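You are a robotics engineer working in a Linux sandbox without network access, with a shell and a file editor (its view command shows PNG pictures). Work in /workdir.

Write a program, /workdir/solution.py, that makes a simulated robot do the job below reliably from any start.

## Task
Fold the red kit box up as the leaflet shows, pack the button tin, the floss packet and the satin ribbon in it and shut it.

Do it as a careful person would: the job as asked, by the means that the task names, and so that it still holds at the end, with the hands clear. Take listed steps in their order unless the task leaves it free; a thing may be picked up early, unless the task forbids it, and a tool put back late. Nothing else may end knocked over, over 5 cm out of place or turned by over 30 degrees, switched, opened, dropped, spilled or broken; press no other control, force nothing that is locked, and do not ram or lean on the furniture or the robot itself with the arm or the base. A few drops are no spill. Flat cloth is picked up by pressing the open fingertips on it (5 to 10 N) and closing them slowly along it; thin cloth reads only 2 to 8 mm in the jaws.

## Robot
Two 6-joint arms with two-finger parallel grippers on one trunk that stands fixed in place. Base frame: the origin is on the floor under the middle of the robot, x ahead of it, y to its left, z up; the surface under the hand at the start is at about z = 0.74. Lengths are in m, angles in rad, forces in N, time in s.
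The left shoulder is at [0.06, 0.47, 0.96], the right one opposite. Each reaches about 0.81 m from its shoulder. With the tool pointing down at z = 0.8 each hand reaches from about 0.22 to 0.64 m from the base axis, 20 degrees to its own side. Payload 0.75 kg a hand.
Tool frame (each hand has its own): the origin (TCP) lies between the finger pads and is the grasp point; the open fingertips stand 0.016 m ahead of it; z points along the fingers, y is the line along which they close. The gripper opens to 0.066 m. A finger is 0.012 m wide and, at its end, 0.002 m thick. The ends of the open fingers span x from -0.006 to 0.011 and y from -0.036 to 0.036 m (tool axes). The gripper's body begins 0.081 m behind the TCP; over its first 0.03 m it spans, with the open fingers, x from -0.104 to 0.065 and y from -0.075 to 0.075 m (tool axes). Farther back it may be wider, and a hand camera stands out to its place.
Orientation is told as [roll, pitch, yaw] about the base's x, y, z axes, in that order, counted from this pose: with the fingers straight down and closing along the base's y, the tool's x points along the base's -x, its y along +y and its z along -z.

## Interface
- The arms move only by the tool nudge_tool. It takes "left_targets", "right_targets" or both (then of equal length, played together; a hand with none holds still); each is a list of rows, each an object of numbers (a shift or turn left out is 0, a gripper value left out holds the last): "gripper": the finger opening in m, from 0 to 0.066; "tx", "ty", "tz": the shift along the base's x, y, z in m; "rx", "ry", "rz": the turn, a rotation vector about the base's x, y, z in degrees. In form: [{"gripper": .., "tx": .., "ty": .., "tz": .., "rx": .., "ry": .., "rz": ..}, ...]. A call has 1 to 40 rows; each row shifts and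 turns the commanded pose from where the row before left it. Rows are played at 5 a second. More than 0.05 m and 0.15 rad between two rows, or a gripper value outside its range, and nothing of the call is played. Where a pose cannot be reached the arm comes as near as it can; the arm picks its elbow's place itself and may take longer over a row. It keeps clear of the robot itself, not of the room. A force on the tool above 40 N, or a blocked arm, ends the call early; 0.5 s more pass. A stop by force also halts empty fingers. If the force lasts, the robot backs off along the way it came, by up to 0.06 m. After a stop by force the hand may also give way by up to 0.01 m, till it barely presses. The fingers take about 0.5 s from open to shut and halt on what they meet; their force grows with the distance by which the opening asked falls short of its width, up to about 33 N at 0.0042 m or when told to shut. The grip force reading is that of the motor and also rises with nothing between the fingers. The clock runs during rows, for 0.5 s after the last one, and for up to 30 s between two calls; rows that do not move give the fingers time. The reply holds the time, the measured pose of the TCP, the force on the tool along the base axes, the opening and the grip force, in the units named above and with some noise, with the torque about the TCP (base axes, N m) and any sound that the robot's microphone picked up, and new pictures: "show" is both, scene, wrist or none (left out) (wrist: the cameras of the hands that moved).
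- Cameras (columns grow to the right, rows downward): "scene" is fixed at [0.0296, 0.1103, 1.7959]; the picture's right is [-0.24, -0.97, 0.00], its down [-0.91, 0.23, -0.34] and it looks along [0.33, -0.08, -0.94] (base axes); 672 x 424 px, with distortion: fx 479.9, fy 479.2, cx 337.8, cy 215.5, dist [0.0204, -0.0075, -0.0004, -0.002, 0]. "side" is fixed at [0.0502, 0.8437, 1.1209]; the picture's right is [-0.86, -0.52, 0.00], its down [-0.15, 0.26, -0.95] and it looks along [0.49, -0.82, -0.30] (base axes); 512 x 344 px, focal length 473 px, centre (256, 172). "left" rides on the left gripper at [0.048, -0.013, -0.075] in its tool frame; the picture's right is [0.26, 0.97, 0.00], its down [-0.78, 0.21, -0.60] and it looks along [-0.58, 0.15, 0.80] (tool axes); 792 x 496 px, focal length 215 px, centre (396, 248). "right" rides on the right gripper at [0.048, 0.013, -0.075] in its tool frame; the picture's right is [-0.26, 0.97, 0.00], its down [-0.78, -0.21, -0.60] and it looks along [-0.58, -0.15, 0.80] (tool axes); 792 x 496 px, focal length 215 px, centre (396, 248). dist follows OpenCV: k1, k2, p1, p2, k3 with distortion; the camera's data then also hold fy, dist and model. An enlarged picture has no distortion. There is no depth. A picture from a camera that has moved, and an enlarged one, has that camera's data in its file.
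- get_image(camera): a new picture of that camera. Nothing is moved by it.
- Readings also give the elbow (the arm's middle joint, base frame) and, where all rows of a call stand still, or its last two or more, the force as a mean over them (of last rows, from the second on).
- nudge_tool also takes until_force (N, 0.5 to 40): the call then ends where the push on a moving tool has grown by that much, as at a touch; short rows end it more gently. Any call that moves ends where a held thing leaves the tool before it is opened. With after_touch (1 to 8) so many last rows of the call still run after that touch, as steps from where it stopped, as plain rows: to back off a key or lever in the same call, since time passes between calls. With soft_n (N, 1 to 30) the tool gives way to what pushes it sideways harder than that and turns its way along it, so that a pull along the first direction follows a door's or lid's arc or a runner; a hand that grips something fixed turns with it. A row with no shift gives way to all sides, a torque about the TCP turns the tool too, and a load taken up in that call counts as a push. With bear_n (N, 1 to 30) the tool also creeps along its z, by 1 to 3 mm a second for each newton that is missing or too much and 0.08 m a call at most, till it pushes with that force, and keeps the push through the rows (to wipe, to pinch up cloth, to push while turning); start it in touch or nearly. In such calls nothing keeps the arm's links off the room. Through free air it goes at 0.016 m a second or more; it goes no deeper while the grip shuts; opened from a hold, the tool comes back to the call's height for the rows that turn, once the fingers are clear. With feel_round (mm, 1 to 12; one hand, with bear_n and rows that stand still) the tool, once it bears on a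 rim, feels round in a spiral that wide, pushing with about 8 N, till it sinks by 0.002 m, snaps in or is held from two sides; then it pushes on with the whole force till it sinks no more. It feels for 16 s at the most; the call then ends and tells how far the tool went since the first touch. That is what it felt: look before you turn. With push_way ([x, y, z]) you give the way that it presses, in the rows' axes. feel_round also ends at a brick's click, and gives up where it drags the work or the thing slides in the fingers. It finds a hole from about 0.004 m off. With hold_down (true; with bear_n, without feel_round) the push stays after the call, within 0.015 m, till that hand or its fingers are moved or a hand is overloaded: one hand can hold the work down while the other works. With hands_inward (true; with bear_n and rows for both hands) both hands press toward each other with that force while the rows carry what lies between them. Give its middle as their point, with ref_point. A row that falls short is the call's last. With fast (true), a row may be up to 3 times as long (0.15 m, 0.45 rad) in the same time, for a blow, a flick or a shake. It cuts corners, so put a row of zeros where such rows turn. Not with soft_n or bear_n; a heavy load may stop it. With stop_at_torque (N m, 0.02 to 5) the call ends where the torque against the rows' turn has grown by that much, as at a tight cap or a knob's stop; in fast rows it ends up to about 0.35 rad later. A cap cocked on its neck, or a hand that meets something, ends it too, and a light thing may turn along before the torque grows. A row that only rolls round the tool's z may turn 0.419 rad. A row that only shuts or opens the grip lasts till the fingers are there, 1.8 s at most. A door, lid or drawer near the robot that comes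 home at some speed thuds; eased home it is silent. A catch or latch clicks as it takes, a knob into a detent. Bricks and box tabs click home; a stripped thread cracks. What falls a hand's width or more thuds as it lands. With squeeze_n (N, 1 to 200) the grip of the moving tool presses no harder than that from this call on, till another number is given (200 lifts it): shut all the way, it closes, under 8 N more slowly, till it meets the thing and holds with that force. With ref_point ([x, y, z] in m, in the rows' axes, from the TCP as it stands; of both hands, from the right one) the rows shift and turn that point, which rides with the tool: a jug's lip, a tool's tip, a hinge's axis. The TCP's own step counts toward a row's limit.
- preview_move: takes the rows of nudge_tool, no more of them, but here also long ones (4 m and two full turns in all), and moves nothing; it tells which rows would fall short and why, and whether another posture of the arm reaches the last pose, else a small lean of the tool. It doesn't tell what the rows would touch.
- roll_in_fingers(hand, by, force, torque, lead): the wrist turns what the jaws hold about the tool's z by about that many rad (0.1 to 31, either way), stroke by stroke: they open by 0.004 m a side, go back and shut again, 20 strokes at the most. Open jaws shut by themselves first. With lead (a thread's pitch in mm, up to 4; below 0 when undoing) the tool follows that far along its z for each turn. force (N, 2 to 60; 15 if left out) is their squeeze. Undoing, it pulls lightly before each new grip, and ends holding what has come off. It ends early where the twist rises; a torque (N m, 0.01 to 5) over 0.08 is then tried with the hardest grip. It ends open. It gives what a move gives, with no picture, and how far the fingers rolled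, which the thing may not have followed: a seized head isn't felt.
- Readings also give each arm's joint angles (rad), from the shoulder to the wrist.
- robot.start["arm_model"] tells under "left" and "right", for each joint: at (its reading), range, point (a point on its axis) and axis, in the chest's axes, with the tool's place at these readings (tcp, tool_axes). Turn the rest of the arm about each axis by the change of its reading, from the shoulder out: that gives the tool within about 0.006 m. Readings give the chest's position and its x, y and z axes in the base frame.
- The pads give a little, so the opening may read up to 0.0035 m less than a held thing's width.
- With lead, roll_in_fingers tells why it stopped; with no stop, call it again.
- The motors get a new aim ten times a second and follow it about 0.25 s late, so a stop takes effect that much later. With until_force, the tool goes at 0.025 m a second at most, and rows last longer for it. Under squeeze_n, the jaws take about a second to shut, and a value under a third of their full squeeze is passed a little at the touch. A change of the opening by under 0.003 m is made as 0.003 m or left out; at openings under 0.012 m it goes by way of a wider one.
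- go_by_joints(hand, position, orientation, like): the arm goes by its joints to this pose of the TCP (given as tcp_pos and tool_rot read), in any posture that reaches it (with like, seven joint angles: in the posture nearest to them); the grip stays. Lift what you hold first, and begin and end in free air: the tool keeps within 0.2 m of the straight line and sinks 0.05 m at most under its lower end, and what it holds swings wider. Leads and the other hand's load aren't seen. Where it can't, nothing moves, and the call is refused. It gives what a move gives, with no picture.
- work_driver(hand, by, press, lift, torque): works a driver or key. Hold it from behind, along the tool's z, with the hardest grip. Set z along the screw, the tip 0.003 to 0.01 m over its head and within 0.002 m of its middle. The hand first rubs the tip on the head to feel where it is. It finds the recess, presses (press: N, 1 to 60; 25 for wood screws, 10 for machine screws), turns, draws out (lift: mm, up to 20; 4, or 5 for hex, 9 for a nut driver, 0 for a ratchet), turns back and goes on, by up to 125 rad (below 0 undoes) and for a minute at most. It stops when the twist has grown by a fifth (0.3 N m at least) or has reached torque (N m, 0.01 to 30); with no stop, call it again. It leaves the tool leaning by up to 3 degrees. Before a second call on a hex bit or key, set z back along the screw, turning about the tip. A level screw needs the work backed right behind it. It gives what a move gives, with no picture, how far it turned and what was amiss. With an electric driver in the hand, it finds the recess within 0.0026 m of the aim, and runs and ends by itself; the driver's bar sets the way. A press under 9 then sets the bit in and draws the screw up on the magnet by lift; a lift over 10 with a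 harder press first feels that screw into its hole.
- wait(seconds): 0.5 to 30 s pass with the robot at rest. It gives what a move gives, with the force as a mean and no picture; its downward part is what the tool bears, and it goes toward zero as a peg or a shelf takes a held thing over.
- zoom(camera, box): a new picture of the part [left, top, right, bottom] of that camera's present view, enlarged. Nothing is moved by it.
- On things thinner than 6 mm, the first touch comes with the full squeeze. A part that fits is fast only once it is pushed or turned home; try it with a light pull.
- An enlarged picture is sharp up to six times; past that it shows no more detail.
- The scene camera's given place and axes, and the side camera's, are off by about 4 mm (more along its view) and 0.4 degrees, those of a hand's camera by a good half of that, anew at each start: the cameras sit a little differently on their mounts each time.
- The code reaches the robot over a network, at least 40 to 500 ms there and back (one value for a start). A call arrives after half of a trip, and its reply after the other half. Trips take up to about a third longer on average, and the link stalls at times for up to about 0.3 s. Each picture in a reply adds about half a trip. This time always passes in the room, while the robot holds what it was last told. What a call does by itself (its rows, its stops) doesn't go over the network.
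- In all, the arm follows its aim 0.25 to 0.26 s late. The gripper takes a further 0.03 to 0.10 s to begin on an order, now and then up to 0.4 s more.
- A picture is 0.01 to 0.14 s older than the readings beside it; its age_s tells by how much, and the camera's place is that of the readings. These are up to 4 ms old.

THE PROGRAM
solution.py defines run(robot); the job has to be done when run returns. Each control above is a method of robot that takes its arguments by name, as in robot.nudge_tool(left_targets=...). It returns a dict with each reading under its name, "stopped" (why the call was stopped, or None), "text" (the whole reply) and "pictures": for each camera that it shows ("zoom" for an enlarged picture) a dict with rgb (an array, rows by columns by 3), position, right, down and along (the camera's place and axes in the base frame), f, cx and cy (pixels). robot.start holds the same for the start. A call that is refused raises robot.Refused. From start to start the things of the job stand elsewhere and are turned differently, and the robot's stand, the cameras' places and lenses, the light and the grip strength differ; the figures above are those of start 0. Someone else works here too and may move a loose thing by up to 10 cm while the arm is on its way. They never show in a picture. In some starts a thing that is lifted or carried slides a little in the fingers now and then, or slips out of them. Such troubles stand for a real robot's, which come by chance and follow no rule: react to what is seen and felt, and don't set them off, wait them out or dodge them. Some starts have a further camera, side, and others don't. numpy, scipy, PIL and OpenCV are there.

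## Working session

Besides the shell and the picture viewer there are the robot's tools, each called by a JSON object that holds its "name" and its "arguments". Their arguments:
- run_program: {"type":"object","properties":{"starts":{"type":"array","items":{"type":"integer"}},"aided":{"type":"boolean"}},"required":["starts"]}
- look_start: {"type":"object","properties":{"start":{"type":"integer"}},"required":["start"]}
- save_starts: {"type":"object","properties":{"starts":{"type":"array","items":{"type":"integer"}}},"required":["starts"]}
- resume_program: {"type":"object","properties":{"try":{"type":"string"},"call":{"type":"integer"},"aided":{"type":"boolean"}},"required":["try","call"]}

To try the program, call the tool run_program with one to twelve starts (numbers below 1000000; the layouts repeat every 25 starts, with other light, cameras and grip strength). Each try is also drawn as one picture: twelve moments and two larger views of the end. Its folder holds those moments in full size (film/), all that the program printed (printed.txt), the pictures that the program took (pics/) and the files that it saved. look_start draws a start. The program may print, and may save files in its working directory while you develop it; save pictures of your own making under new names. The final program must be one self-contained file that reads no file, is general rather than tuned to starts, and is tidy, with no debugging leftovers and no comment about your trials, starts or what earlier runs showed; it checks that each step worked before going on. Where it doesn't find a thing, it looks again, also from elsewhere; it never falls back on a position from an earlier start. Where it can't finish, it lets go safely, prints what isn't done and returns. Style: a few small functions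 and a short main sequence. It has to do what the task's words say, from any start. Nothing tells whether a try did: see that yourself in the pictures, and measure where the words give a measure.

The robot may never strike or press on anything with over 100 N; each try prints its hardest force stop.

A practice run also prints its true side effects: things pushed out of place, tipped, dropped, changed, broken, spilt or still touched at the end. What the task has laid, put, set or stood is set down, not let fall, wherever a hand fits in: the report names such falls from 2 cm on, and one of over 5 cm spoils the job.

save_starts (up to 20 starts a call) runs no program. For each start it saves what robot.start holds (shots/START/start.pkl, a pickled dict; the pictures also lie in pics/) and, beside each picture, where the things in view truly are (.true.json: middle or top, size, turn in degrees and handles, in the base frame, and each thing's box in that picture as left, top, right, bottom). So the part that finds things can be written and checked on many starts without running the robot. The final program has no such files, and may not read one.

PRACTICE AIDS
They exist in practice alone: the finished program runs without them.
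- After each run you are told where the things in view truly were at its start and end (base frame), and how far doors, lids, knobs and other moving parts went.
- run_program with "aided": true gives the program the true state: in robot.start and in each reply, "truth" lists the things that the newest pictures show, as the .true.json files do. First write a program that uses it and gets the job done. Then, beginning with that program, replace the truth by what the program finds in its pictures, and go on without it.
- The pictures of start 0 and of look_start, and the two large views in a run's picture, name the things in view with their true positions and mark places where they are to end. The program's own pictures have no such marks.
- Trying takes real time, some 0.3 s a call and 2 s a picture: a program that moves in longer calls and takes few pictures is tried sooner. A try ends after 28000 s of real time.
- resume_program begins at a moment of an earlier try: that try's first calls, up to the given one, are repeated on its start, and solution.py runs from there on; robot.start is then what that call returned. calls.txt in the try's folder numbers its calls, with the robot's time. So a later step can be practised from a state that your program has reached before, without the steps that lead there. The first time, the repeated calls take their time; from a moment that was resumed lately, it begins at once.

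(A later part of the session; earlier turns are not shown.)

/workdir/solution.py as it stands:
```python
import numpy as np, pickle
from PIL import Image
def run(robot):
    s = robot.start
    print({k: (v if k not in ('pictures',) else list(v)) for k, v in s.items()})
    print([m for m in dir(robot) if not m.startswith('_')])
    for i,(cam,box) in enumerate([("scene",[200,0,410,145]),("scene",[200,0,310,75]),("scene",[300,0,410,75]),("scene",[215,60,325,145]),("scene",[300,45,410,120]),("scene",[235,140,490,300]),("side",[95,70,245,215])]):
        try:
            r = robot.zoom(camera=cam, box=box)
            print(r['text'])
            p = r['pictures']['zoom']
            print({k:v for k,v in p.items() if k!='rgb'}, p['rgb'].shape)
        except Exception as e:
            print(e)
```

View /workdir/runs/002_start0/pics/001_zoom.png

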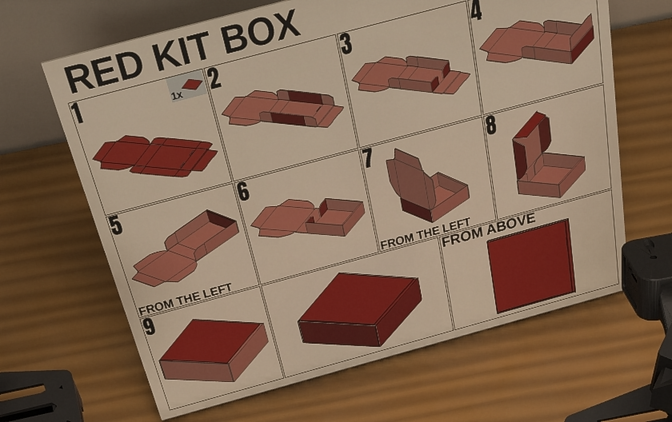

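View /workdir/runs/002_start0/pics/002_zoom.png

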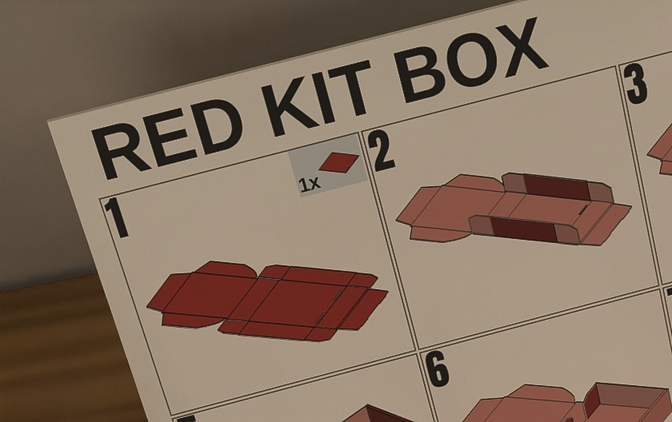

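View /workdir/runs/002_start0/pics/003_zoom.png

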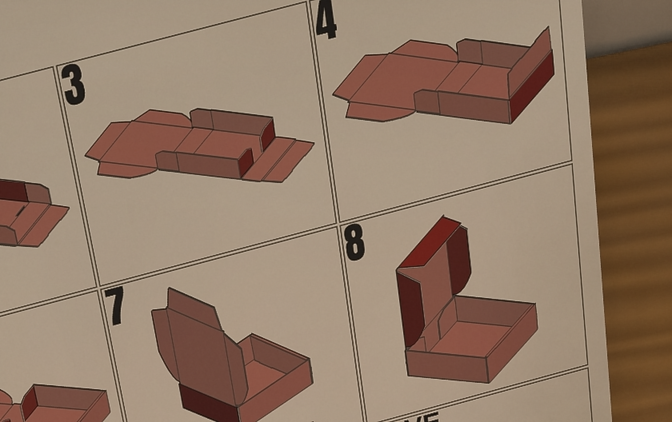

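View /workdir/runs/002_start0/pics/004_zoom.png

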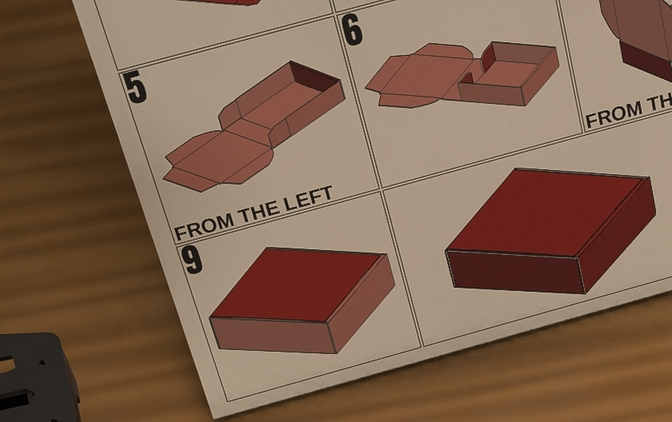

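View /workdir/runs/002_start0/pics/005_zoom.png

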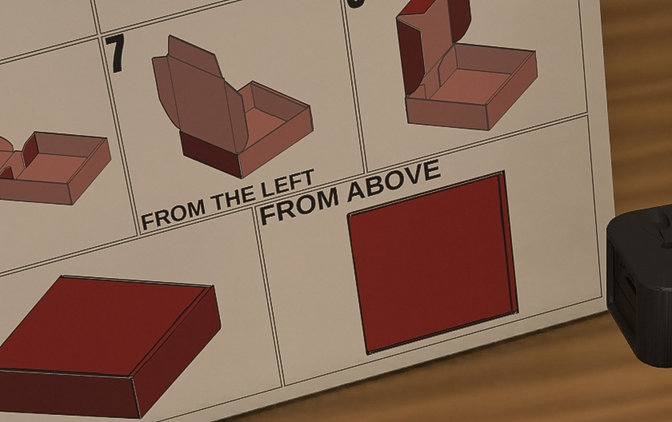

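View /workdir/runs/002_start0/pics/006_zoom.png

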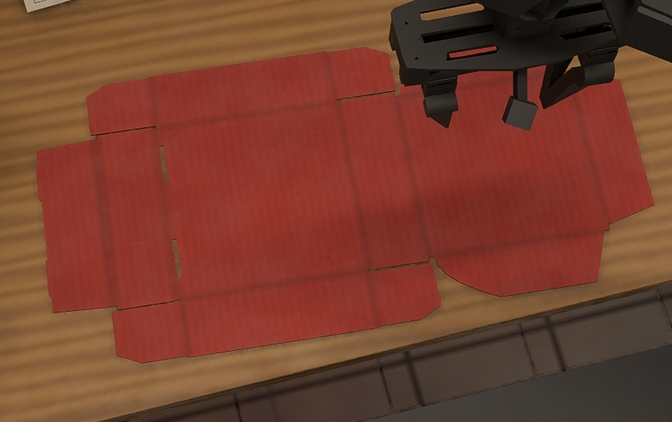

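```bash
cd /workdir; cat > /tmp/m.py <<'EOF'
import pickle, json, numpy as np, glob
from PIL import Image
ims=[]
for s in range(12):
    d=pickle.load(open(f'shots/{s}/start.pkl','rb'))
    T={}
    for f in glob.glob(f'shots/{s}/pics/*.true.json'):
        for t in json.load(open(f))['things']: T[t['name']]=t
    print(s, list(d['pictures']), d['left_tcp_pos'], d['right_tcp_pos'], d['chest position'], np.round(d['pictures']['scene']['position'],3), d['pictures']['scene']['f'], d['pictures']['scene']['rgb'].shape)
    for n,t in T.items():
        if 'size' in t: print('    ',n,t.get('centre',t.get('top')),t['size'],t['yaw'])
    print('    ', [n.replace('red kit box ','') for n in T if 'size' not in T[n]])
    ims.append(d['pictures']['scene']['rgb'])
for k in range(2):
    Image.fromarray(np.vstack([np.hstack(ims[k*6+i*2:k*6+i*2+2]) for i in range(3)])).save(f'/tmp/m{k}.png')
EOF
python3 /tmp/m.py
```

```text
0 ['scene', 'right', 'left', 'side'] [0.4698, 0.2965, 0.9715] [0.3348, -0.1104, 1.0312] [-0.0002, -0.0001, 0.9599] [0.03  0.11  1.796] 479.9 (424, 672, 3)
     red kit box [0.405, 0.036, 0.741] [0.162, 0.169, 0.002] 175.0
     button tin [0.358, 0.318, 0.749] [0.07, 0.042, 0.018] 24.0
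     red kit box inside [0.405, 0.035, 0.742] [0.136, 0.136] 175.0
     floss packet [0.544, 0.387, 0.749] [0.085, 0.036, 0.018] -134.0
     satin ribbon [0.414, -0.467, 0.749] [0.05, 0.05, 0.018] -1.0
     ['inner wall', 'wall top', 'front wall', 'left front ear', 'right back ear', 'back wall', 'right lid wing', 'lid', 'right front ear', 'right side', 'left lid wing']
1 ['scene', 'right', 'left', 'side'] [0.3066, 0.1771, 1.0601] [0.3266, -0.1332, 0.988] [0.0, -0.0001, 0.9599] [ 0.282 -0.231  1.868] 368.0 (424, 672, 3)
     red kit box [0.461, 0.03, 0.741] [0.162, 0.169, 0.002] -174.0
     button tin [0.603, 0.357, 0.749] [0.07, 0.042, 0.018] 53.0
     red kit box inside [0.461, 0.029, 0.742] [0.136, 0.136] -174.0
     floss packet [0.401, 0.294, 0.749] [0.085, 0.036, 0.018] -65.0
     satin ribbon [0.402, -0.429, 0.749] [0.05, 0.05, 0.018] -56.0
     ['right back ear', 'right lid wing', 'right side', 'back wall', 'lid', 'right front ear', 'lid flap', 'inner wall', 'wall top', 'front wall', 'left lid wing']
2 ['scene', 'right', 'left', 'side'] [0.3907, 0.3288, 0.973] [0.349, -0.041, 1.0094] [0.0001, 0.0001, 0.96] [ 0.045 -0.053  1.827] 569.4 (424, 672, 3)
     red kit box [0.369, 0.084, 0.741] [0.162, 0.169, 0.002] 161.0
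     button tin [0.514, 0.343, 0.749] [0.07, 0.042, 0.018] -37.0
     red kit box inside [0.369, 0.083, 0.742] [0.136, 0.136] 161.0
     floss packet [0.376, 0.35, 0.749] [0.085, 0.036, 0.018] -64.0
     satin ribbon [0.601, -0.417, 0.749] [0.05, 0.05, 0.018] -30.0
     ['inner wall', 'wall top', 'right front ear', 'back wall', 'front wall', 'left back ear', 'lid', 'left lid wing', 'right back ear', 'left side', 'right lid wing']
3 ['scene', 'right', 'left', 'side'] [0.3433, 0.3345, 1.0172] [0.284, -0.043, 1.0706] [0.0001, 0.0002, 0.96] [0.198 0.198 1.777] 525.8 (424, 672, 3)
     red kit box [0.502, 0.2, 0.741] [0.162, 0.169, 0.002] 161.0
     button tin [0.6, 0.381, 0.751] [0.07, 0.042, 0.018] 104.0
     red kit box inside [0.501, 0.199, 0.742] [0.136, 0.136] 161.0
     floss packet [0.718, 0.427, 0.749] [0.085, 0.036, 0.018] -29.0
     satin ribbon [0.455, -0.302, 0.749] [0.05, 0.05, 0.018] -123.0
     ['right front ear', 'right side', 'right lid wing', 'front wall', 'right back ear', 'wall top', 'inner wall', 'lid flap', 'lid', 'back wall', 'left lid wing']
4 ['scene', 'right', 'left', 'side'] [0.3749, 0.2775, 1.0363] [0.2854, -0.0287, 1.013] [0.0001, -0.0, 0.96] [0.264 0.065 1.777] 472.8 (424, 672, 3)
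     red kit box [0.46, 0.158, 0.741] [0.162, 0.169, 0.002] 160.0
     button tin [0.624, 0.294, 0.75] [0.07, 0.042, 0.018] 162.0
     red kit box inside [0.46, 0.157, 0.742] [0.136, 0.136] 160.0
     floss packet [0.367, 0.383, 0.749] [0.085, 0.036, 0.018] 165.0
     satin ribbon [0.441, -0.321, 0.749] [0.05, 0.05, 0.018] 167.0
     ['right lid wing', 'lid', 'right front ear', 'right back ear', 'lid flap', 'right side', 'back wall', 'front wall', 'wall top', 'inner wall', 'left lid wing']
5 ['scene', 'right', 'left', 'side'] [0.4183, 0.383, 1.069] [0.285, 0.0236, 0.9415] [0.0001, -0.0, 0.9601] [0.192 0.071 1.803] 528.2 (424, 672, 3)
     red kit box [0.452, 0.09, 0.741] [0.162, 0.169, 0.002] 4.0
     button tin [0.322, 0.495, 0.749] [0.07, 0.042, 0.018] 65.0
     red kit box inside [0.452, 0.091, 0.742] [0.136, 0.136] 4.0
     floss packet [0.47, 0.531, 0.749] [0.085, 0.036, 0.018] 169.0
     satin ribbon [0.466, -0.221, 0.749] [0.05, 0.05, 0.018] 75.0
     ['left side', 'left front ear', 'left back ear', 'front wall', 'wall top', 'inner wall', 'back wall', 'lid flap', 'lid', 'left lid wing', 'right side']
6 ['scene', 'right', 'left', 'side'] [0.3775, 0.1772, 1.0026] [0.3761, -0.1809, 1.0053] [-0.0001, 0.0001, 0.96] [ 0.303 -0.125  1.816] 378.8 (424, 672, 3)
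     red kit box [0.443, -0.066, 0.741] [0.162, 0.169, 0.002] 5.0
     button tin [0.654, 0.322, 0.749] [0.07, 0.042, 0.018] 73.0
     red kit box inside [0.443, -0.065, 0.742] [0.136, 0.136] 5.0
     floss packet [0.349, 0.343, 0.749] [0.085, 0.036, 0.018] 29.0
     satin ribbon [0.47, -0.402, 0.749] [0.05, 0.05, 0.018] 156.0
     ['lid', 'left front ear', 'left lid wing', 'front wall', 'lid flap', 'wall top', 'inner wall', 'left side', 'back wall', 'right lid wing', 'left back ear']
7 ['scene', 'right', 'left', 'side'] [0.3612, 0.211, 1.0312] [0.3421, -0.0819, 0.9933] [0.0, -0.0, 0.96] [0.635 0.002 1.827] 416.4 (424, 672, 3)
     red kit box [0.459, 0.079, 0.741] [0.162, 0.169, 0.002] -176.0
     button tin [0.623, 0.314, 0.749] [0.07, 0.042, 0.018] -178.0
     red kit box inside [0.459, 0.078, 0.742] [0.136, 0.136] -176.0
     floss packet [0.489, 0.352, 0.749] [0.085, 0.036, 0.018] -9.0
     satin ribbon [0.565, -0.452, 0.749] [0.05, 0.05, 0.018] 145.0
     ['right back ear', 'right lid wing', 'right front ear', 'back wall', 'lid', 'wall top', 'front wall', 'inner wall', 'right side', 'lid flap', 'left lid wing']
8 ['scene', 'right', 'left', 'side'] [0.3835, 0.4329, 0.9727] [0.2847, 0.0238, 0.9416] [-0.0001, -0.0, 0.9599] [0.147 0.263 1.83 ] 406.3 (424, 672, 3)
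     red kit box [0.357, 0.119, 0.741] [0.162, 0.169, 0.002] -40.0
     button tin [0.32, 0.353, 0.749] [0.07, 0.042, 0.018] 16.0
     red kit box inside [0.358, 0.12, 0.742] [0.136, 0.136] -40.0
     floss packet [0.385, 0.513, 0.749] [0.085, 0.036, 0.018] -75.0
     satin ribbon [0.573, -0.221, 0.749] [0.05, 0.05, 0.018] 169.0
     ['front wall', 'wall top', 'inner wall', 'right front ear', 'left front ear', 'left lid wing', 'right side', 'left side', 'left back ear', 'lid', 'lid flap']
9 ['scene', 'right', 'left', 'side'] [0.3701, 0.1931, 0.9979] [0.3331, -0.1138, 0.9788] [0.0002, -0.0003, 0.9601] [0.056 0.09  2.12 ] 570.0 (424, 672, 3)
     red kit box [0.436, -0.056, 0.741] [0.162, 0.169, 0.002] 11.0
     button tin [0.652, 0.386, 0.749] [0.07, 0.042, 0.018] 138.0
     red kit box inside [0.435, -0.055, 0.742] [0.136, 0.136] 11.0
     floss packet [0.439, 0.378, 0.749] [0.085, 0.036, 0.018] 170.0
     satin ribbon [0.473, -0.321, 0.749] [0.05, 0.05, 0.018] -15.0
     ['left side', 'left front ear', 'lid', 'lid flap', 'front wall', 'left lid wing', 'wall top', 'left back ear', 'right lid wing', 'inner wall', 'back wall']
10 ['scene', 'right', 'left', 'side'] [0.3021, 0.7403, 1.0409] [0.2717, -0.0973, 1.0655] [-0.0002, 0.0001, 0.96] [-0.071  0.024  2.227] 570.0 (424, 672, 3)
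     red kit box [0.483, 0.045, 0.741] [0.162, 0.169, 0.002] -174.0
     button tin [0.686, 0.218, 0.749] [0.07, 0.042, 0.018] -99.0
     red kit box inside [0.483, 0.044, 0.742] [0.136, 0.136] -174.0
     floss packet [0.6, 0.321, 0.749] [0.085, 0.036, 0.018] -133.0
     satin ribbon [0.487, -0.374, 0.749] [0.05, 0.05, 0.018] -15.0
     ['right back ear', 'right lid wing', 'right side', 'back wall', 'lid', 'right front ear', 'lid flap']
11 ['scene', 'right', 'left', 'side'] [0.3711, 0.4537, 1.0172] [0.282, 0.0474, 0.9404] [0.0001, 0.0001, 0.96] [0.127 0.242 1.83 ] 505.3 (424, 672, 3)
     red kit box [0.436, 0.205, 0.741] [0.162, 0.169, 0.002] 169.0
     button tin [0.302, 0.509, 0.749] [0.07, 0.042, 0.018] -132.0
     red kit box inside [0.435, 0.204, 0.742] [0.136, 0.136] 169.0
     floss packet [0.311, 0.43, 0.749] [0.085, 0.036, 0.018] 3.0
     satin ribbon [0.435, -0.315, 0.749] [0.05, 0.05, 0.018] -163.0
     ['right lid wing', 'right back ear', 'lid', 'back wall', 'lid flap', 'right side', 'left lid wing', 'right front ear', 'inner wall', 'left back ear', 'wall top']
```

View /tmp/m0.png

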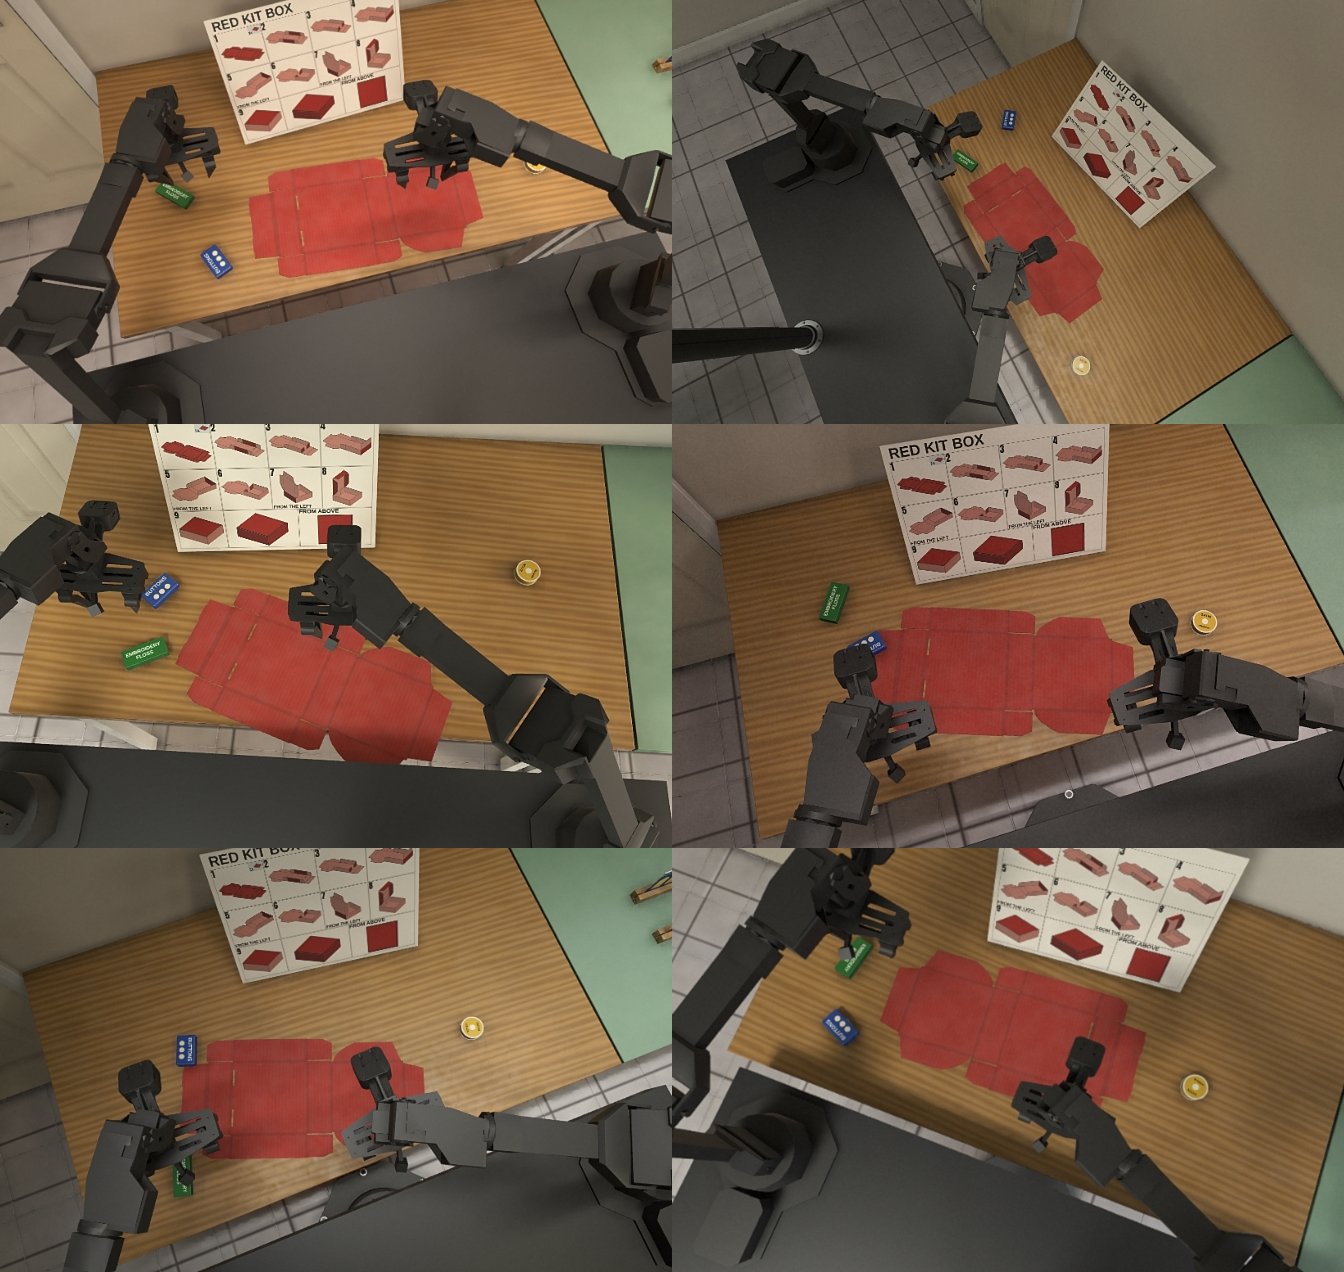

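View /tmp/m1.png

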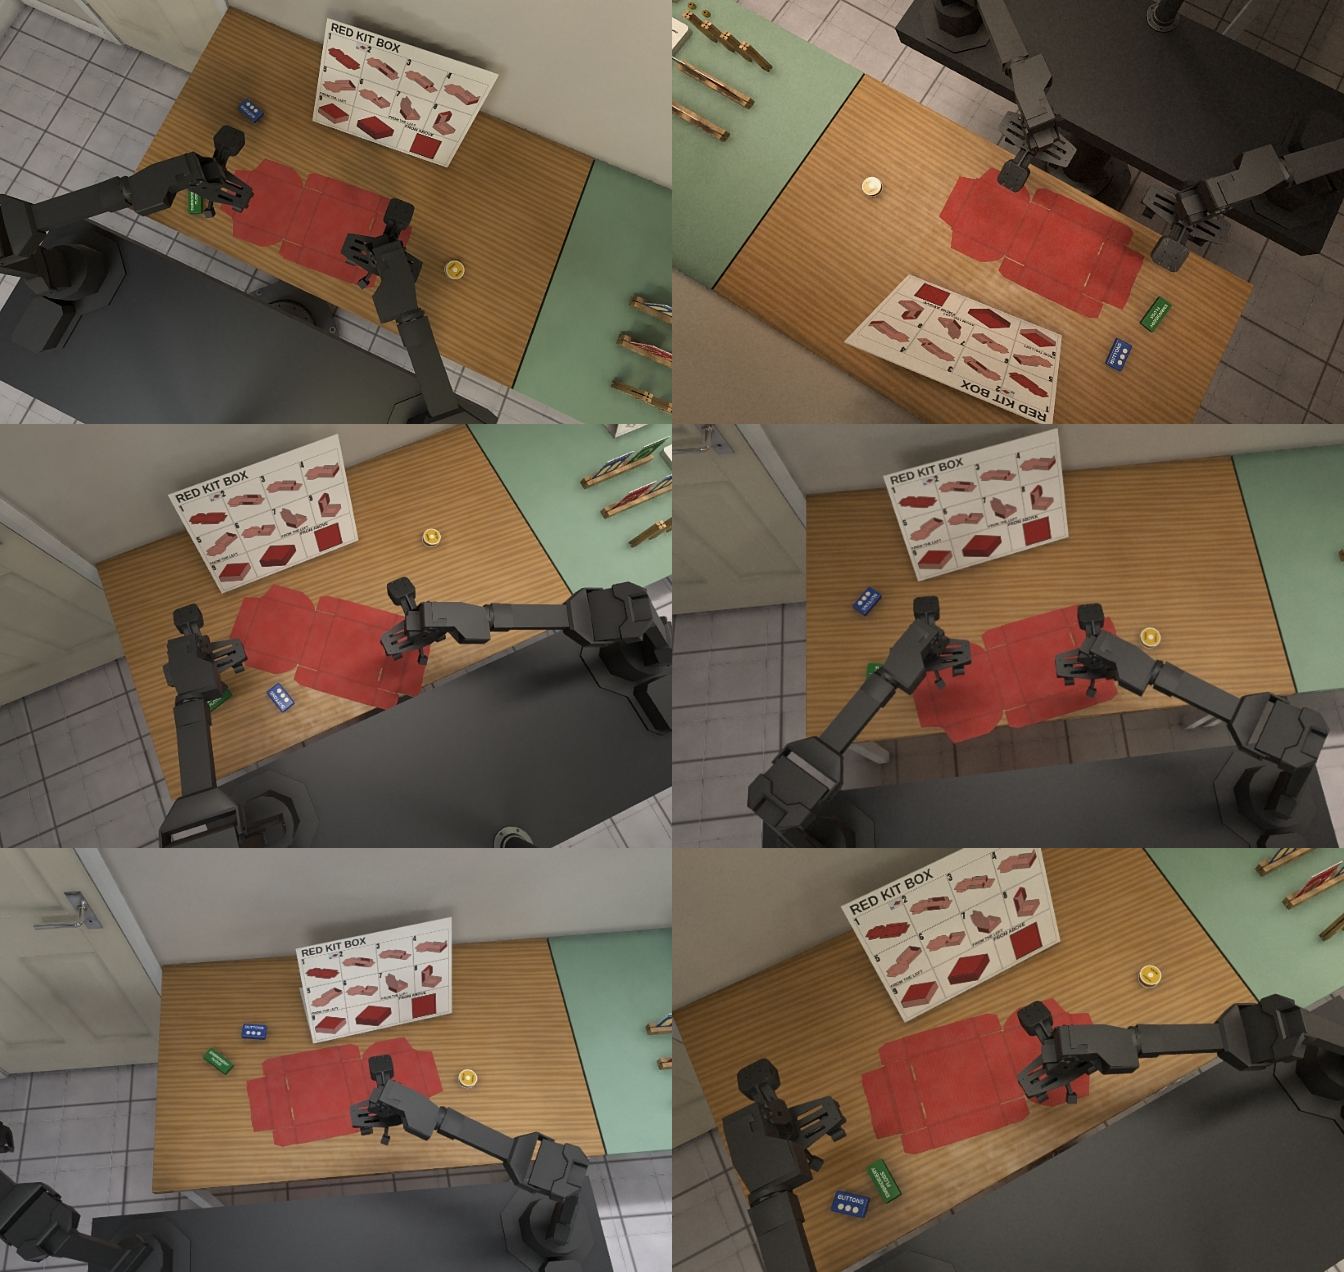

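```bash
cd /workdir; pip list 2>/dev/null; cat > /tmp/g.py <<'EOF'
import pickle, json, numpy as np, glob
from collections import defaultdict
acc=defaultdict(list)
for s in range(12):
    T={}
    for f in glob.glob(f'shots/{s}/pics/*.true.json'):
        for t in json.load(open(f))['things']: T[t['name']]=t
    b=T['red kit box']; c=np.array(b['centre']); a=np.radians(b['yaw'])
    # refine yaw from the centre line parts
    P=[np.array(T[n][k])[:2]-c[:2] for n in T for k in ('centre','pivot') if k in T[n] and any(n.endswith(e) for e in('lid','wall','top','flap'))]
    P=np.array(P); u,sv,vt=np.linalg.svd(P); ey=vt[0]
    if ey@np.array([-np.sin(a),np.cos(a)])<0: ey=-ey
    R=np.array([[ey[1],-ey[0],0],[ey[0],ey[1],0],[0,0,1]])
    for n,t in T.items():
        if 'pivot' in t:
            acc[n,'pivot'].append(R@(np.array(t['pivot'])-c)); acc[n,'centre'].append(R@(np.array(t['centre'])-c)); acc[n,'axis'].append(R@t['axis'])
            if 'handles' in t: acc[n,'handle'].append(R@(np.array(t['handles'][0])-c))
            acc[n,'so'].append(t['shut_open']+[t['now']])
for k in sorted(acc):
    v=np.array(acc[k]); print(k,len(v),np.round(v.mean(0)*(1000 if k[1] not in('axis','so') else 1),1),np.round(v.std(0)*1000,1) if k[1] not in('axis','so') else '')
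d=pickle.load(open('shots/0/start.pkl','rb')); print(d['arm_model'])
EOF
python3 /tmp/g.py
```

```text
('red kit box back wall', 'axis') 11 [ 1. -0.  0.] 
('red kit box back wall', 'centre') 11 [-1.000e-01  1.107e+02  0.000e+00] [0.4 0.4 0. ]
('red kit box back wall', 'pivot') 11 [-0.  84.6  0. ] [0.5 0.4 0. ]
('red kit box back wall', 'so') 11 [90.  0.  0.] 
('red kit box front wall', 'axis') 10 [-1.  0.  0.] 
('red kit box front wall', 'centre') 10 [ 1.000e-01 -1.108e+02  0.000e+00] [0.6 0.4 0. ]
('red kit box front wall', 'pivot') 10 [  0.1 -84.6   0. ] [0.4 0.4 0. ]
('red kit box front wall', 'so') 10 [90.  0.  0.] 
('red kit box inner wall', 'axis') 11 [-1.  0.  0.] 
('red kit box inner wall', 'centre') 11 [  -0. -167.    0.] [0.4 0.4 0. ]
('red kit box inner wall', 'handle') 11 [   0.  -184.7    0. ] [0.6 0.4 0. ]
('red kit box inner wall', 'pivot') 11 [  -0.  -141.5    0. ] [0.4 0.3 0. ]
('red kit box inner wall', 'so') 11 [90.  0.  0.] 
('red kit box left back ear', 'axis') 6 [ 1. -0.  0.] 
('red kit box left back ear', 'centre') 6 [-106.9  110.1    0. ] [0.4 0.3 0. ]
('red kit box left back ear', 'handle') 6 [-96.  131.3   0. ] [0.3 0.5 0. ]
('red kit box left back ear', 'pivot') 6 [-107.4   82.3    0. ] [0.3 0.1 0. ]
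('red kit box left back ear', 'so') 6 [90.  0.  0.] 
('red kit box left front ear', 'axis') 5 [-1.  0.  0.] 
('red kit box left front ear', 'centre') 5 [-106.7 -111.4    0. ] [0.4 0.2 0. ]
('red kit box left front ear', 'handle') 5 [ -96.4 -134.     0. ] [0.3 0.2 0. ]
('red kit box left front ear', 'pivot') 5 [-107.8  -82.     0. ] [0.5 0.2 0. ]
('red kit box left front ear', 'so') 5 [90.  0.  0.] 
('red kit box left lid wing', 'axis') 11 [0. 1. 0.] 
('red kit box left lid wing', 'centre') 11 [-98.2 221.5   0. ] [0.4 0.4 0. ]
('red kit box left lid wing', 'handle') 11 [-114.5  233.7    0. ] [0.4 0.4 0. ]
('red kit box left lid wing', 'pivot') 11 [-77.6 218.1   0. ] [0.5 0.4 0. ]
('red kit box left lid wing', 'so') 11 [90.  0.  0.] 
('red kit box left side', 'axis') 5 [0. 1. 0.] 
('red kit box left side', 'centre') 5 [-107.1    0.2    0. ] [0.5 0.3 0. ]
('red kit box left side', 'pivot') 5 [-81.   -0.2   0. ] [0.4 0.3 0. ]
('red kit box left side', 'so') 5 [90.  0.  0.] 
('red kit box lid', 'axis') 12 [ 1. -0.  0.] 
('red kit box lid', 'centre') 12 [  0.  217.6   0. ] [0.3 0.3 0. ]
('red kit box lid', 'pivot') 12 [  0.  136.4   0. ] [0.5 0.2 0. ]
('red kit box lid', 'so') 12 [90.  0.  0.] 
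('red kit box lid flap', 'axis') 10 [ 1. -0.  0.] 
('red kit box lid flap', 'centre') 10 [ -0.  320.4   0. ] [0.3 0.4 0. ]
('red kit box lid flap', 'handle') 10 [1.000e-01 3.355e+02 0.000e+00] [0.2 0.5 0. ]
('red kit box lid flap', 'pivot') 10 [1.000e-01 2.985e+02 0.000e+00] [0.3 0.5 0. ]
('red kit box lid flap', 'so') 10 [90.  0.  0.] 
('red kit box right back ear', 'axis') 8 [ 1. -0.  0.] 
('red kit box right back ear', 'centre') 8 [106.7 109.9   0. ] [0.4 0.4 0. ]
('red kit box right back ear', 'handle') 8 [102.6 131.2   0. ] [0.5 0.4 0. ]
('red kit box right back ear', 'pivot') 8 [107.5  82.2   0. ] [0.4 0.4 0. ]
('red kit box right back ear', 'so') 8 [90.  0.  0.] 
('red kit box right front ear', 'axis') 9 [-1. -0.  0.] 
('red kit box right front ear', 'centre') 9 [ 106.8 -111.4    0. ] [0.3 0.4 0. ]
('red kit box right front ear', 'handle') 9 [ 102.6 -134.3    0. ] [0.3 0.3 0. ]
('red kit box right front ear', 'pivot') 9 [107.5 -82.2   0. ] [0.5 0.3 0. ]
('red kit box right front ear', 'so') 9 [90.  0.  0.] 
('red kit box right lid wing', 'axis') 10 [-0. -1.  0.] 
('red kit box right lid wing', 'centre') 10 [ 97.9 221.5   0. ] [0.3 0.3 0. ]
('red kit box right lid wing', 'handle') 10 [114.4 233.7   0. ] [0.4 0.5 0. ]
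('red kit box right lid wing', 'pivot') 10 [ 77.3 218.1   0. ] [0.3 0.5 0. ]
('red kit box right lid wing', 'so') 10 [90.  0.  0.] 
('red kit box right side', 'axis') 9 [ 0. -1.  0.] 
('red kit box right side', 'centre') 9 [107.1   0.    0. ] [0.5 0.2 0. ]
('red kit box right side', 'pivot') 9 [81.  0.  0.] [0.4 0.2 0. ]
('red kit box right side', 'so') 9 [90.  0.  0.] 
('red kit box wall top', 'axis') 11 [-1.  0.  0.] 
('red kit box wall top', 'centre') 11 [  -0.  -139.1    0. ] [0.5 0.5 0. ]
('red kit box wall top', 'pivot') 11 [ 1.000e-01 -1.366e+02  0.000e+00] [0.4 0.3 0. ]
('red kit box wall top', 'so') 11 [90.  0.  0.] 
{'left': {'at': [0.4002, 0.33126, 0.0, 1.41773, 0.00122, 1.41389, 0.39636], 'range': [[-3.05433, 3.05433], [-1.81514, 1.22173], [0.0, 0.0], [0.03491, 3.10669], [-3.05433, 3.05433], [-1.8326, 2.19911], [-3.05433, 3.05433]], 'point': [[0.06, 0.47, -0.048], [0.06, 0.47, 0.0], [0.06, 0.47, 0.0], [0.2017, 0.4101, 0.2643], [0.383, 0.3334, 0.2289], [0.4736, 0.295, 0.2112], [0.4715, 0.2958, 0.1064]], 'axis': [[0.0, 0.0, -1.0], [0.3896, 0.921, 0.0], [0.0, 0.0, 0.0], [0.3896, 0.921, 0.0], [-0.9064, 0.3834, 0.1772], [0.3894, 0.9211, -0.0012], [0.02, -0.0072, 0.9998]], 'slides': [False, False, False, False, False, False, False], 'tcp': [0.4697, 0.2965, 0.0115], 'tool_axes': [[-0.9998, 0.0028, 0.0193], [0.0029, 1.0, 0.0071], [-0.0192, 0.0072, -0.9998]]}, 'right': {'at': [0.91822, 0.34523, 0.0, 1.19625, 0.00105, 1.62455, 0.91124], 'range': [[-3.05433, 3.05433], [-1.81514, 1.22173], [0.0, 0.0], [0.03491, 3.10669], [-3.05433, 3.05433], [-1.8326, 2.19911], [-3.05433, 3.05433]], 'point': [[0.06, -0.47, -0.0481], [0.06, -0.47, 0.0], [0.06, -0.47, 0.0], [0.1557, -0.3448, 0.2622], [0.277, -0.186, 0.268], [0.3377, -0.1066, 0.271], [0.3361, -0.1085, 0.1662]], 'axis': [[0.0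, 0.0, 1.0], [-0.7946, 0.6072, 0.0], [0.0, 0.0, 0.0], [-0.7946, 0.6072, 0.0], [0.6069, 0.7942, 0.0294], [-0.7946, 0.6071, 0.0011], [-0.0157, -0.0187, -0.9997]], 'slides': [False, False, False, False, False, False, False], 'tcp': [0.3347, -0.1103, 0.0713], 'tool_axes': [[-0.9999, -0.0062, 0.015], [-0.0064, 0.9998, -0.0186], [-0.0149, -0.0187, -0.9997]]}}
```

```bash
mkdir -p /workdir/dev; cd /workdir; cat > dev/lib0.py <<'EOF'
import numpy as np, pickle, time
from scipy.spatial.transform import Rotation as Rot
np.set_printoptions(precision=4, suppress=True, linewidth=200)
DOWN = np.diag([-1., 1., -1.])
def read_pose(r, h):
    return np.array(r[h+'_tcp_pos']), Rot.from_euler('xyz', r[h+'_tool_rot']).as_matrix() @ DOWN
def rotv(v): return Rot.from_rotvec(np.radians(v)).as_matrix()
class Bot:
    def __init__(s, robot):
        s.robot = robot; s.last = robot.start; s.log = [('start', None, strip(robot.start))]
        s.cmd = {h: read_pose(robot.start, h) for h in ('left', 'right')}
    def call(s, name, **kw):
        r = getattr(s.robot, name)(**kw)
        if 'left_tcp_pos' in r: s.last = r
        s.log.append((name, kw, strip(r)))
        return r
    def rows(s, h, way, n):
        p0, R0 = s.cmd[h]; out = []
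        for (p, R, g), k in zip(way, n):
            p = np.array(p, float)
            d = (p-p0)/k; w = np.degrees(Rot.from_matrix(R@R0.T).as_rotvec())/k
            for i in range(k):
                row = dict(zip(('tx','ty','tz','rx','ry','rz'), map(float, (*d, *w))))
                if g is not None: row['gripper'] = float(g)
                out.append(row)
            p0, R0 = p, R
        s.cmd[h] = (p0, R0)
        return out
    def move(s, step=0.03, turn=0.13, hold=0, quiet=False, **kw):
        ways = {h: kw.pop(h) for h in ('left', 'right') if h in kw}
        n = None
        for h, way in ways.items():
            p0, R0 = s.cmd[h]; m = []
            for p, R, g in way:
                m.append(max(1, int(np.ceil(max(np.linalg.norm(p-p0)/step, Rot.from_matrix(R@R0.T).magnitude()/turn)))))
                p0, R0 = np.array(p), R
            n = m if n is None else np.maximum(n, m)
        rows = {h: s.rows(h, way, n)+[{'tx':0.0}]*hold for h, way in ways.items()}
        N = int(sum(n))+hold
        show = kw.pop('show', None)
        for i in range(0, N, 40):
            k = dict(kw)
            if show and i+40 >= N: k['show'] = show
            r = s.call('nudge_tool', **{h+'_targets': v[i:i+40] for h, v in rows.items()}, **k)
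            if r['stopped']:
                print('STOP', r['stopped']); break
        if not quiet:
            for h in ways: s.tell(h)
        return r
    def tell(s, h):
        r = s.last; p, R = read_pose(r, h); pc, Rc = s.cmd[h]
        print(f"#{len(s.log)-1} t={r['clock']:.1f} {h} p={p} err_mm={np.round((p-pc)*1e3,1)} err_deg={np.round(np.degrees(Rot.from_matrix(R@Rc.T).as_rotvec()),1)} F={r[h+'_wrist_force']} w={r[h+'_gripper_width']} gf={r[h+'_grip_force']}")
    def save(s): pickle.dump(s.log, open('log.pkl', 'wb'))
def strip(r):
    r = dict(r)
    if 'pictures' in r: r['pictures'] = {c: {k: v for k, v in p.items() if k != 'rgb'} for c, p in r['pictures'].items()}
    return r
EOF
cat > dev/e1.py <<'EOF'
def run(robot):
    b = Bot(robot); t0=time.time()
    r = b.move(left=[((0.35,0.55,1.0), DOWN, None)], right=[((0.35,-0.55,1.0), DOWN, None)])
    print(r['text'])
    for i in range(2):
        b.move(left=[(b.cmd['left'][0], DOWN, None)], right=[(b.cmd['right'][0], DOWN, None)], hold=2)
    b.call('get_image', camera='scene')
    for box in ([240,150,370,232],[240,205,370,287],[360,140,490,222],[360,190,490,272]):
        b.call('zoom', camera='scene', box=box)
    for d in ([0,0,0.01],[0,0,-0.01],[0.002,0,0],[0.002,0,0],[0.002,0,0],[0.002,0,0],[0,0.002,0],[0,0.002,0],[0,0.002,0],[0,0,0.002],[0,0,0.002],[0,0,0.002],[0,0,-0.002],[0,0,-0.002],[0,0,-0.002],[0,0,-0.002]):
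        b.move(left=[(b.cmd['left'][0]+d, DOWN, None)])
    for p,R in [((0.42,0.25,0.9),DOWN),((0.42,0.15,0.85),DOWN),((0.42,0.1,0.82),rotv([-30,0,0])@DOWN),((0.42,0.1,0.82),rotv([0,0,-45])@rotv([0,-40,0])@DOWN),((0.42,0.1,0.80),rotv([0,0,-45])@rotv([0,-60,0])@DOWN)]:
        r=b.move(left=[(p,R,None)], show='both')
    print(r['text'])
    r=b.move(left=[(p,R,0.0)], hold=3, show='both')
    r=b.call('get_image', camera='side')
    r=b.call('preview_move', left_targets=[{'ty':-0.3},{'tz':0.3}])
    print(r['text'])
    b.save(); print(time.time()-t0)
EOF
cat dev/lib0.py dev/e1.py > solution.py
```

```text
(no output)
```

{"name": "run_program", "arguments": {"starts": [0], "aided": true}}

```text
start 0: the program ran to its end; ended at 33 s after 32 calls; force stops 0; side effects: none; picture: runs/003_start0/film.png
truly, at the start (base frame, m): red kit box middle [0.405, 0.036, 0.741], turned 175.0 degrees; button tin middle [0.358, 0.318, 0.749], turned 24.0 degrees; red kit box inside top [0.405, 0.035, 0.742], turned 175.0 degrees; floss packet middle [0.544, 0.387, 0.749], turned -134.0 degrees; satin ribbon middle [0.414, -0.467, 0.749], turned -1.0 degrees; red kit box inner wall middle [0.42, 0.202, 0.741], turned to -0.0 degrees (shut 90.0, open 0.0); red kit box wall top middle [0.417, 0.174, 0.741], turned to -0.0 degrees (shut 90.0, open 0.0); red kit box front wall middle [0.415, 0.146, 0.741], turned to -0.0 degrees (shut 90.0, open 0.0); red kit box left front ear middle [0.521, 0.138, 0.741], turned to -0.0 degrees (shut 90.0, open 0.0); red kit box right back ear middle [0.289, -0.064, 0.741], turned to 0.0 degrees (shut 90.0, open 0.0); red kit box back wall middle [0.396, -0.074, 0.741], turned to -0.0 degrees (shut 90.0, open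 0.0); red kit box right lid wing middle [0.288, -0.176, 0.741], turned to 0.0 degrees (shut 90.0, open 0.0); red kit box lid middle [0.386, -0.181, 0.741], turned to 0.0 degrees (shut 90.0, open 0.0); red kit box right front ear middle [0.309, 0.156, 0.741], turned to -0.0 degrees (shut 90.0, open 0.0); red kit box right side middle [0.299, 0.045, 0.741], turned to -0.0 degrees (shut 90.0, open 0.0); red kit box left lid wing middle [0.484, -0.193, 0.741], turned to 0.0 degrees (shut 90.0, open 0.0)
truly, at the end (base frame, m): red kit box middle [0.405, 0.036, 0.741], turned 175.0 degrees; button tin middle [0.358, 0.318, 0.749], turned 24.0 degrees; red kit box inside top [0.405, 0.035, 0.742], turned 175.0 degrees; floss packet middle [0.544, 0.387, 0.749], turned -134.0 degrees; satin ribbon middle [0.414, -0.467, 0.749], turned -1.0 degrees; red kit box front wall middle [0.415, 0.146, 0.741], turned to -0.0 degrees (shut 90.0, open 0.0); red kit box wall top middle [0.417, 0.174, 0.741], turned to -0.0 degrees (shut 90.0, open 0.0); red kit box inner wall middle [0.42, 0.202, 0.741], turned to -0.0 degrees (shut 90.0, open 0.0); red kit box left front ear middle [0.521, 0.138, 0.741], turned to -0.0 degrees (shut 90.0, open 0.0); red kit box left side middle [0.512, 0.027, 0.741], turned to -0.0 degrees (shut 90.0, open 0.0); red kit box right front ear middle [0.309, 0.156, 0.741], turned to -0.0 degrees (shut 90.0, open 0.0); red kit box right side middle [0.299, 0.045, 0.741], turned to -0.0 degrees (shut 90.0, open 0.0); red kit box back wall middle [0.396, -0.074, 0.741], turned to -0.0 degrees (shut 90.0, open 0.0); red kit box left back ear middle [0.502, -0.083, 0.741], turned to 0.0 degrees (shut 90.0, open 0.0); red kit box right back ear middle [0.289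, -0.064, 0.741], turned to 0.0 degrees (shut 90.0, open 0.0); red kit box lid middle [0.386, -0.181, 0.741], turned to 0.0 degrees (shut 90.0, open 0.0)
truly, parts that move: red kit box inner wall turns from 90 (shut) to 0 (open) degrees: -0 at the start, -0 to -0 on the way, -0 at the end; red kit box wall top turns from 90 (shut) to 0 (open) degrees: -0 at the start, -0 to -0 on the way, -0 at the end; red kit box front wall turns from 90 (shut) to 0 (open) degrees: -0 at the start, -0 to -0 on the way, -0 at the end; red kit box left front ear turns from 90 (shut) to 0 (open) degrees: -0 at the start, -0 to -0 on the way, -0 at the end; red kit box right back ear turns from 90 (shut) to 0 (open) degrees: 0 at the start, 0 to 0 on the way, 0 at the end; red kit box back wall turns from 90 (shut) to 0 (open) degrees: -0 at the start, -0 to -0 on the way, -0 at the end; red kit box right lid wing turns from 90 (shut) to 0 (open) degrees: 0 at the start, 0 to 0 on the way, 0 at the end; red kit box lid turns from 90 (shut) to 0 (open) degrees: 0 at the start, 0 to 0 on the way, 0 at the end
.2, -1.4] w=0.066 gf=0.0
#19 t=16.4 left p=[0.3565 0.5536 1.0071] err_mm=[-1.5 -2.4  3.1] err_deg=[-0.9 -0.2 -0. ] F=[-3.9, -2.5, -2.7] w=0.066 gf=0.0
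#20 t=17.3 left p=[0.3569 0.5535 1.0088] err_mm=[-1.1 -2.5  2.8] err_deg=[-0.9 -0.2 -0. ] F=[-5.3, -2.4, -2.9] w=0.066 gf=0.1
#21 t=18.1 left p=[0.3571 0.5539 1.0088] err_mm=[-0.9 -2.1  4.8] err_deg=[-0.9 -0.3  0.1] F=[-1.5, -1.8, 0.5] w=0.066 gf=0.0
#22 t=19.0 left p=[0.3581 0.5544 1.0083] err_mm=[ 0.1 -1.6  6.3] err_deg=[-0.8 -0.6  0.1] F=[-1.4, -1.5, 1.1] w=0.066 gf=0.2
#23 t=19.8 left p=[0.3596 0.5548 1.0076] err_mm=[ 1.6 -1.2  7.6] err_deg=[-0.7 -0.7  0.1] F=[1.4, -0.8, 3.5] w=0.066 gf=0.0
#24 t=20.6 left p=[0.3591 0.5546 1.0053] err_mm=[ 1.1 -1.4  7.3] err_deg=[-0.8 -0.7  0.1] F=[0.6, -1.4, 2.3] w=0.066 gf=0.0
#25 t=23.5 left p=[0.4159 0.2531 0.9021] err_mm=[-4.1  3.1  2.1] err_deg=[-0.1 -0.1 -0. ] F=[-5.9, 4.0, -0.2] w=0.066 gf=0.0
#26 t=25.1 left p=[0.4174 0.155  0.8525] err_mm=[-2.6  5.   2.5] err_deg=[ 0.1 -0.2  0. ] F=[-5.4, 5.8, 0.9] w=0.066 gf=0.0
#27 t=26.9 left p=[0.4181 0.1004 0.8239] err_mm=[-1.9  0.4  3.9] err_deg=[ 0.2 -0.5  0.3] F=[0.8, -1.0, 2.4] w=0.066 gf=0.1
#28 t=29.3 left p=[0.4185 0.1056 0.8129] err_mm=[-1.5  5.6 -7.1] err_deg=[0.2 1.4 0.1] F=[5.2, -5.5, -5.3] w=0.066 gf=0.1
#29 t=30.8 left p=[0.4201 0.1012 0.8048] err_mm=[0.1 1.2 4.8] err_deg=[-0.1 -0.  -0.6] F=[1.0, -1.8, 3.0] w=0.066 gf=0.1
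clock: 30.8
left_tcp_pos: [0.4201, 0.1012, 0.8048]
left_tool_rot: [-0.002, -1.049, -0.794]
left_wrist_force: [1.0, -1.8, 3.0]
left_wrist_torque: [0.09, 0.02, -0.01]
left_gripper_width: 0.066
left_grip_force: 0.1
left_joint angles: [0.798, 0.588, 0.0, 2.119, 0.003, -0.614, -0.002]
left_elbow: [0.2112, 0.3149, 1.1761]
right_tcp_pos: [0.3452, -0.5467, 1.0014]
right_tool_rot: [0.019, 0.007, -0.003]
right_wrist_force: [-4.5, 2.8, -2.6]
right_wrist_torque: [-0.03, 0.08, -0.11]
right_gripper_width: 0.066
right_grip_force: 0.1
right_joint angles: [-0.274, -0.18, 0.0, 1.969, 0.016, 1.367, -0.274]
right_elbow: [0.065, -0.4711, 1.2662]
left joints allow a turn about the tool's z of: [2.967, -2.967]
chest position: [-0.0002, -0.0001, 0.9599]
chest axes: [[1.0, 0.0, 0.0], [0.0, 1.0, 0.0], [0.0, 0.0, 1.0]]
#30 t=32.8 left p=[0.4201 0.1014 0.8045] err_mm=[0.1 1.4 4.5] err_deg=[-0.6  0.1 -0.3] F=[1.1, -0.5, 2.1] w=0.0 gf=26.4
left hand would fall short: row 1, 2 (row 1: joint 2 at its end (1 is at the shoulder); short by 0.015 m and 0.0 rad; no clear posture reaches the last pose from here)
18.2809317111969
```

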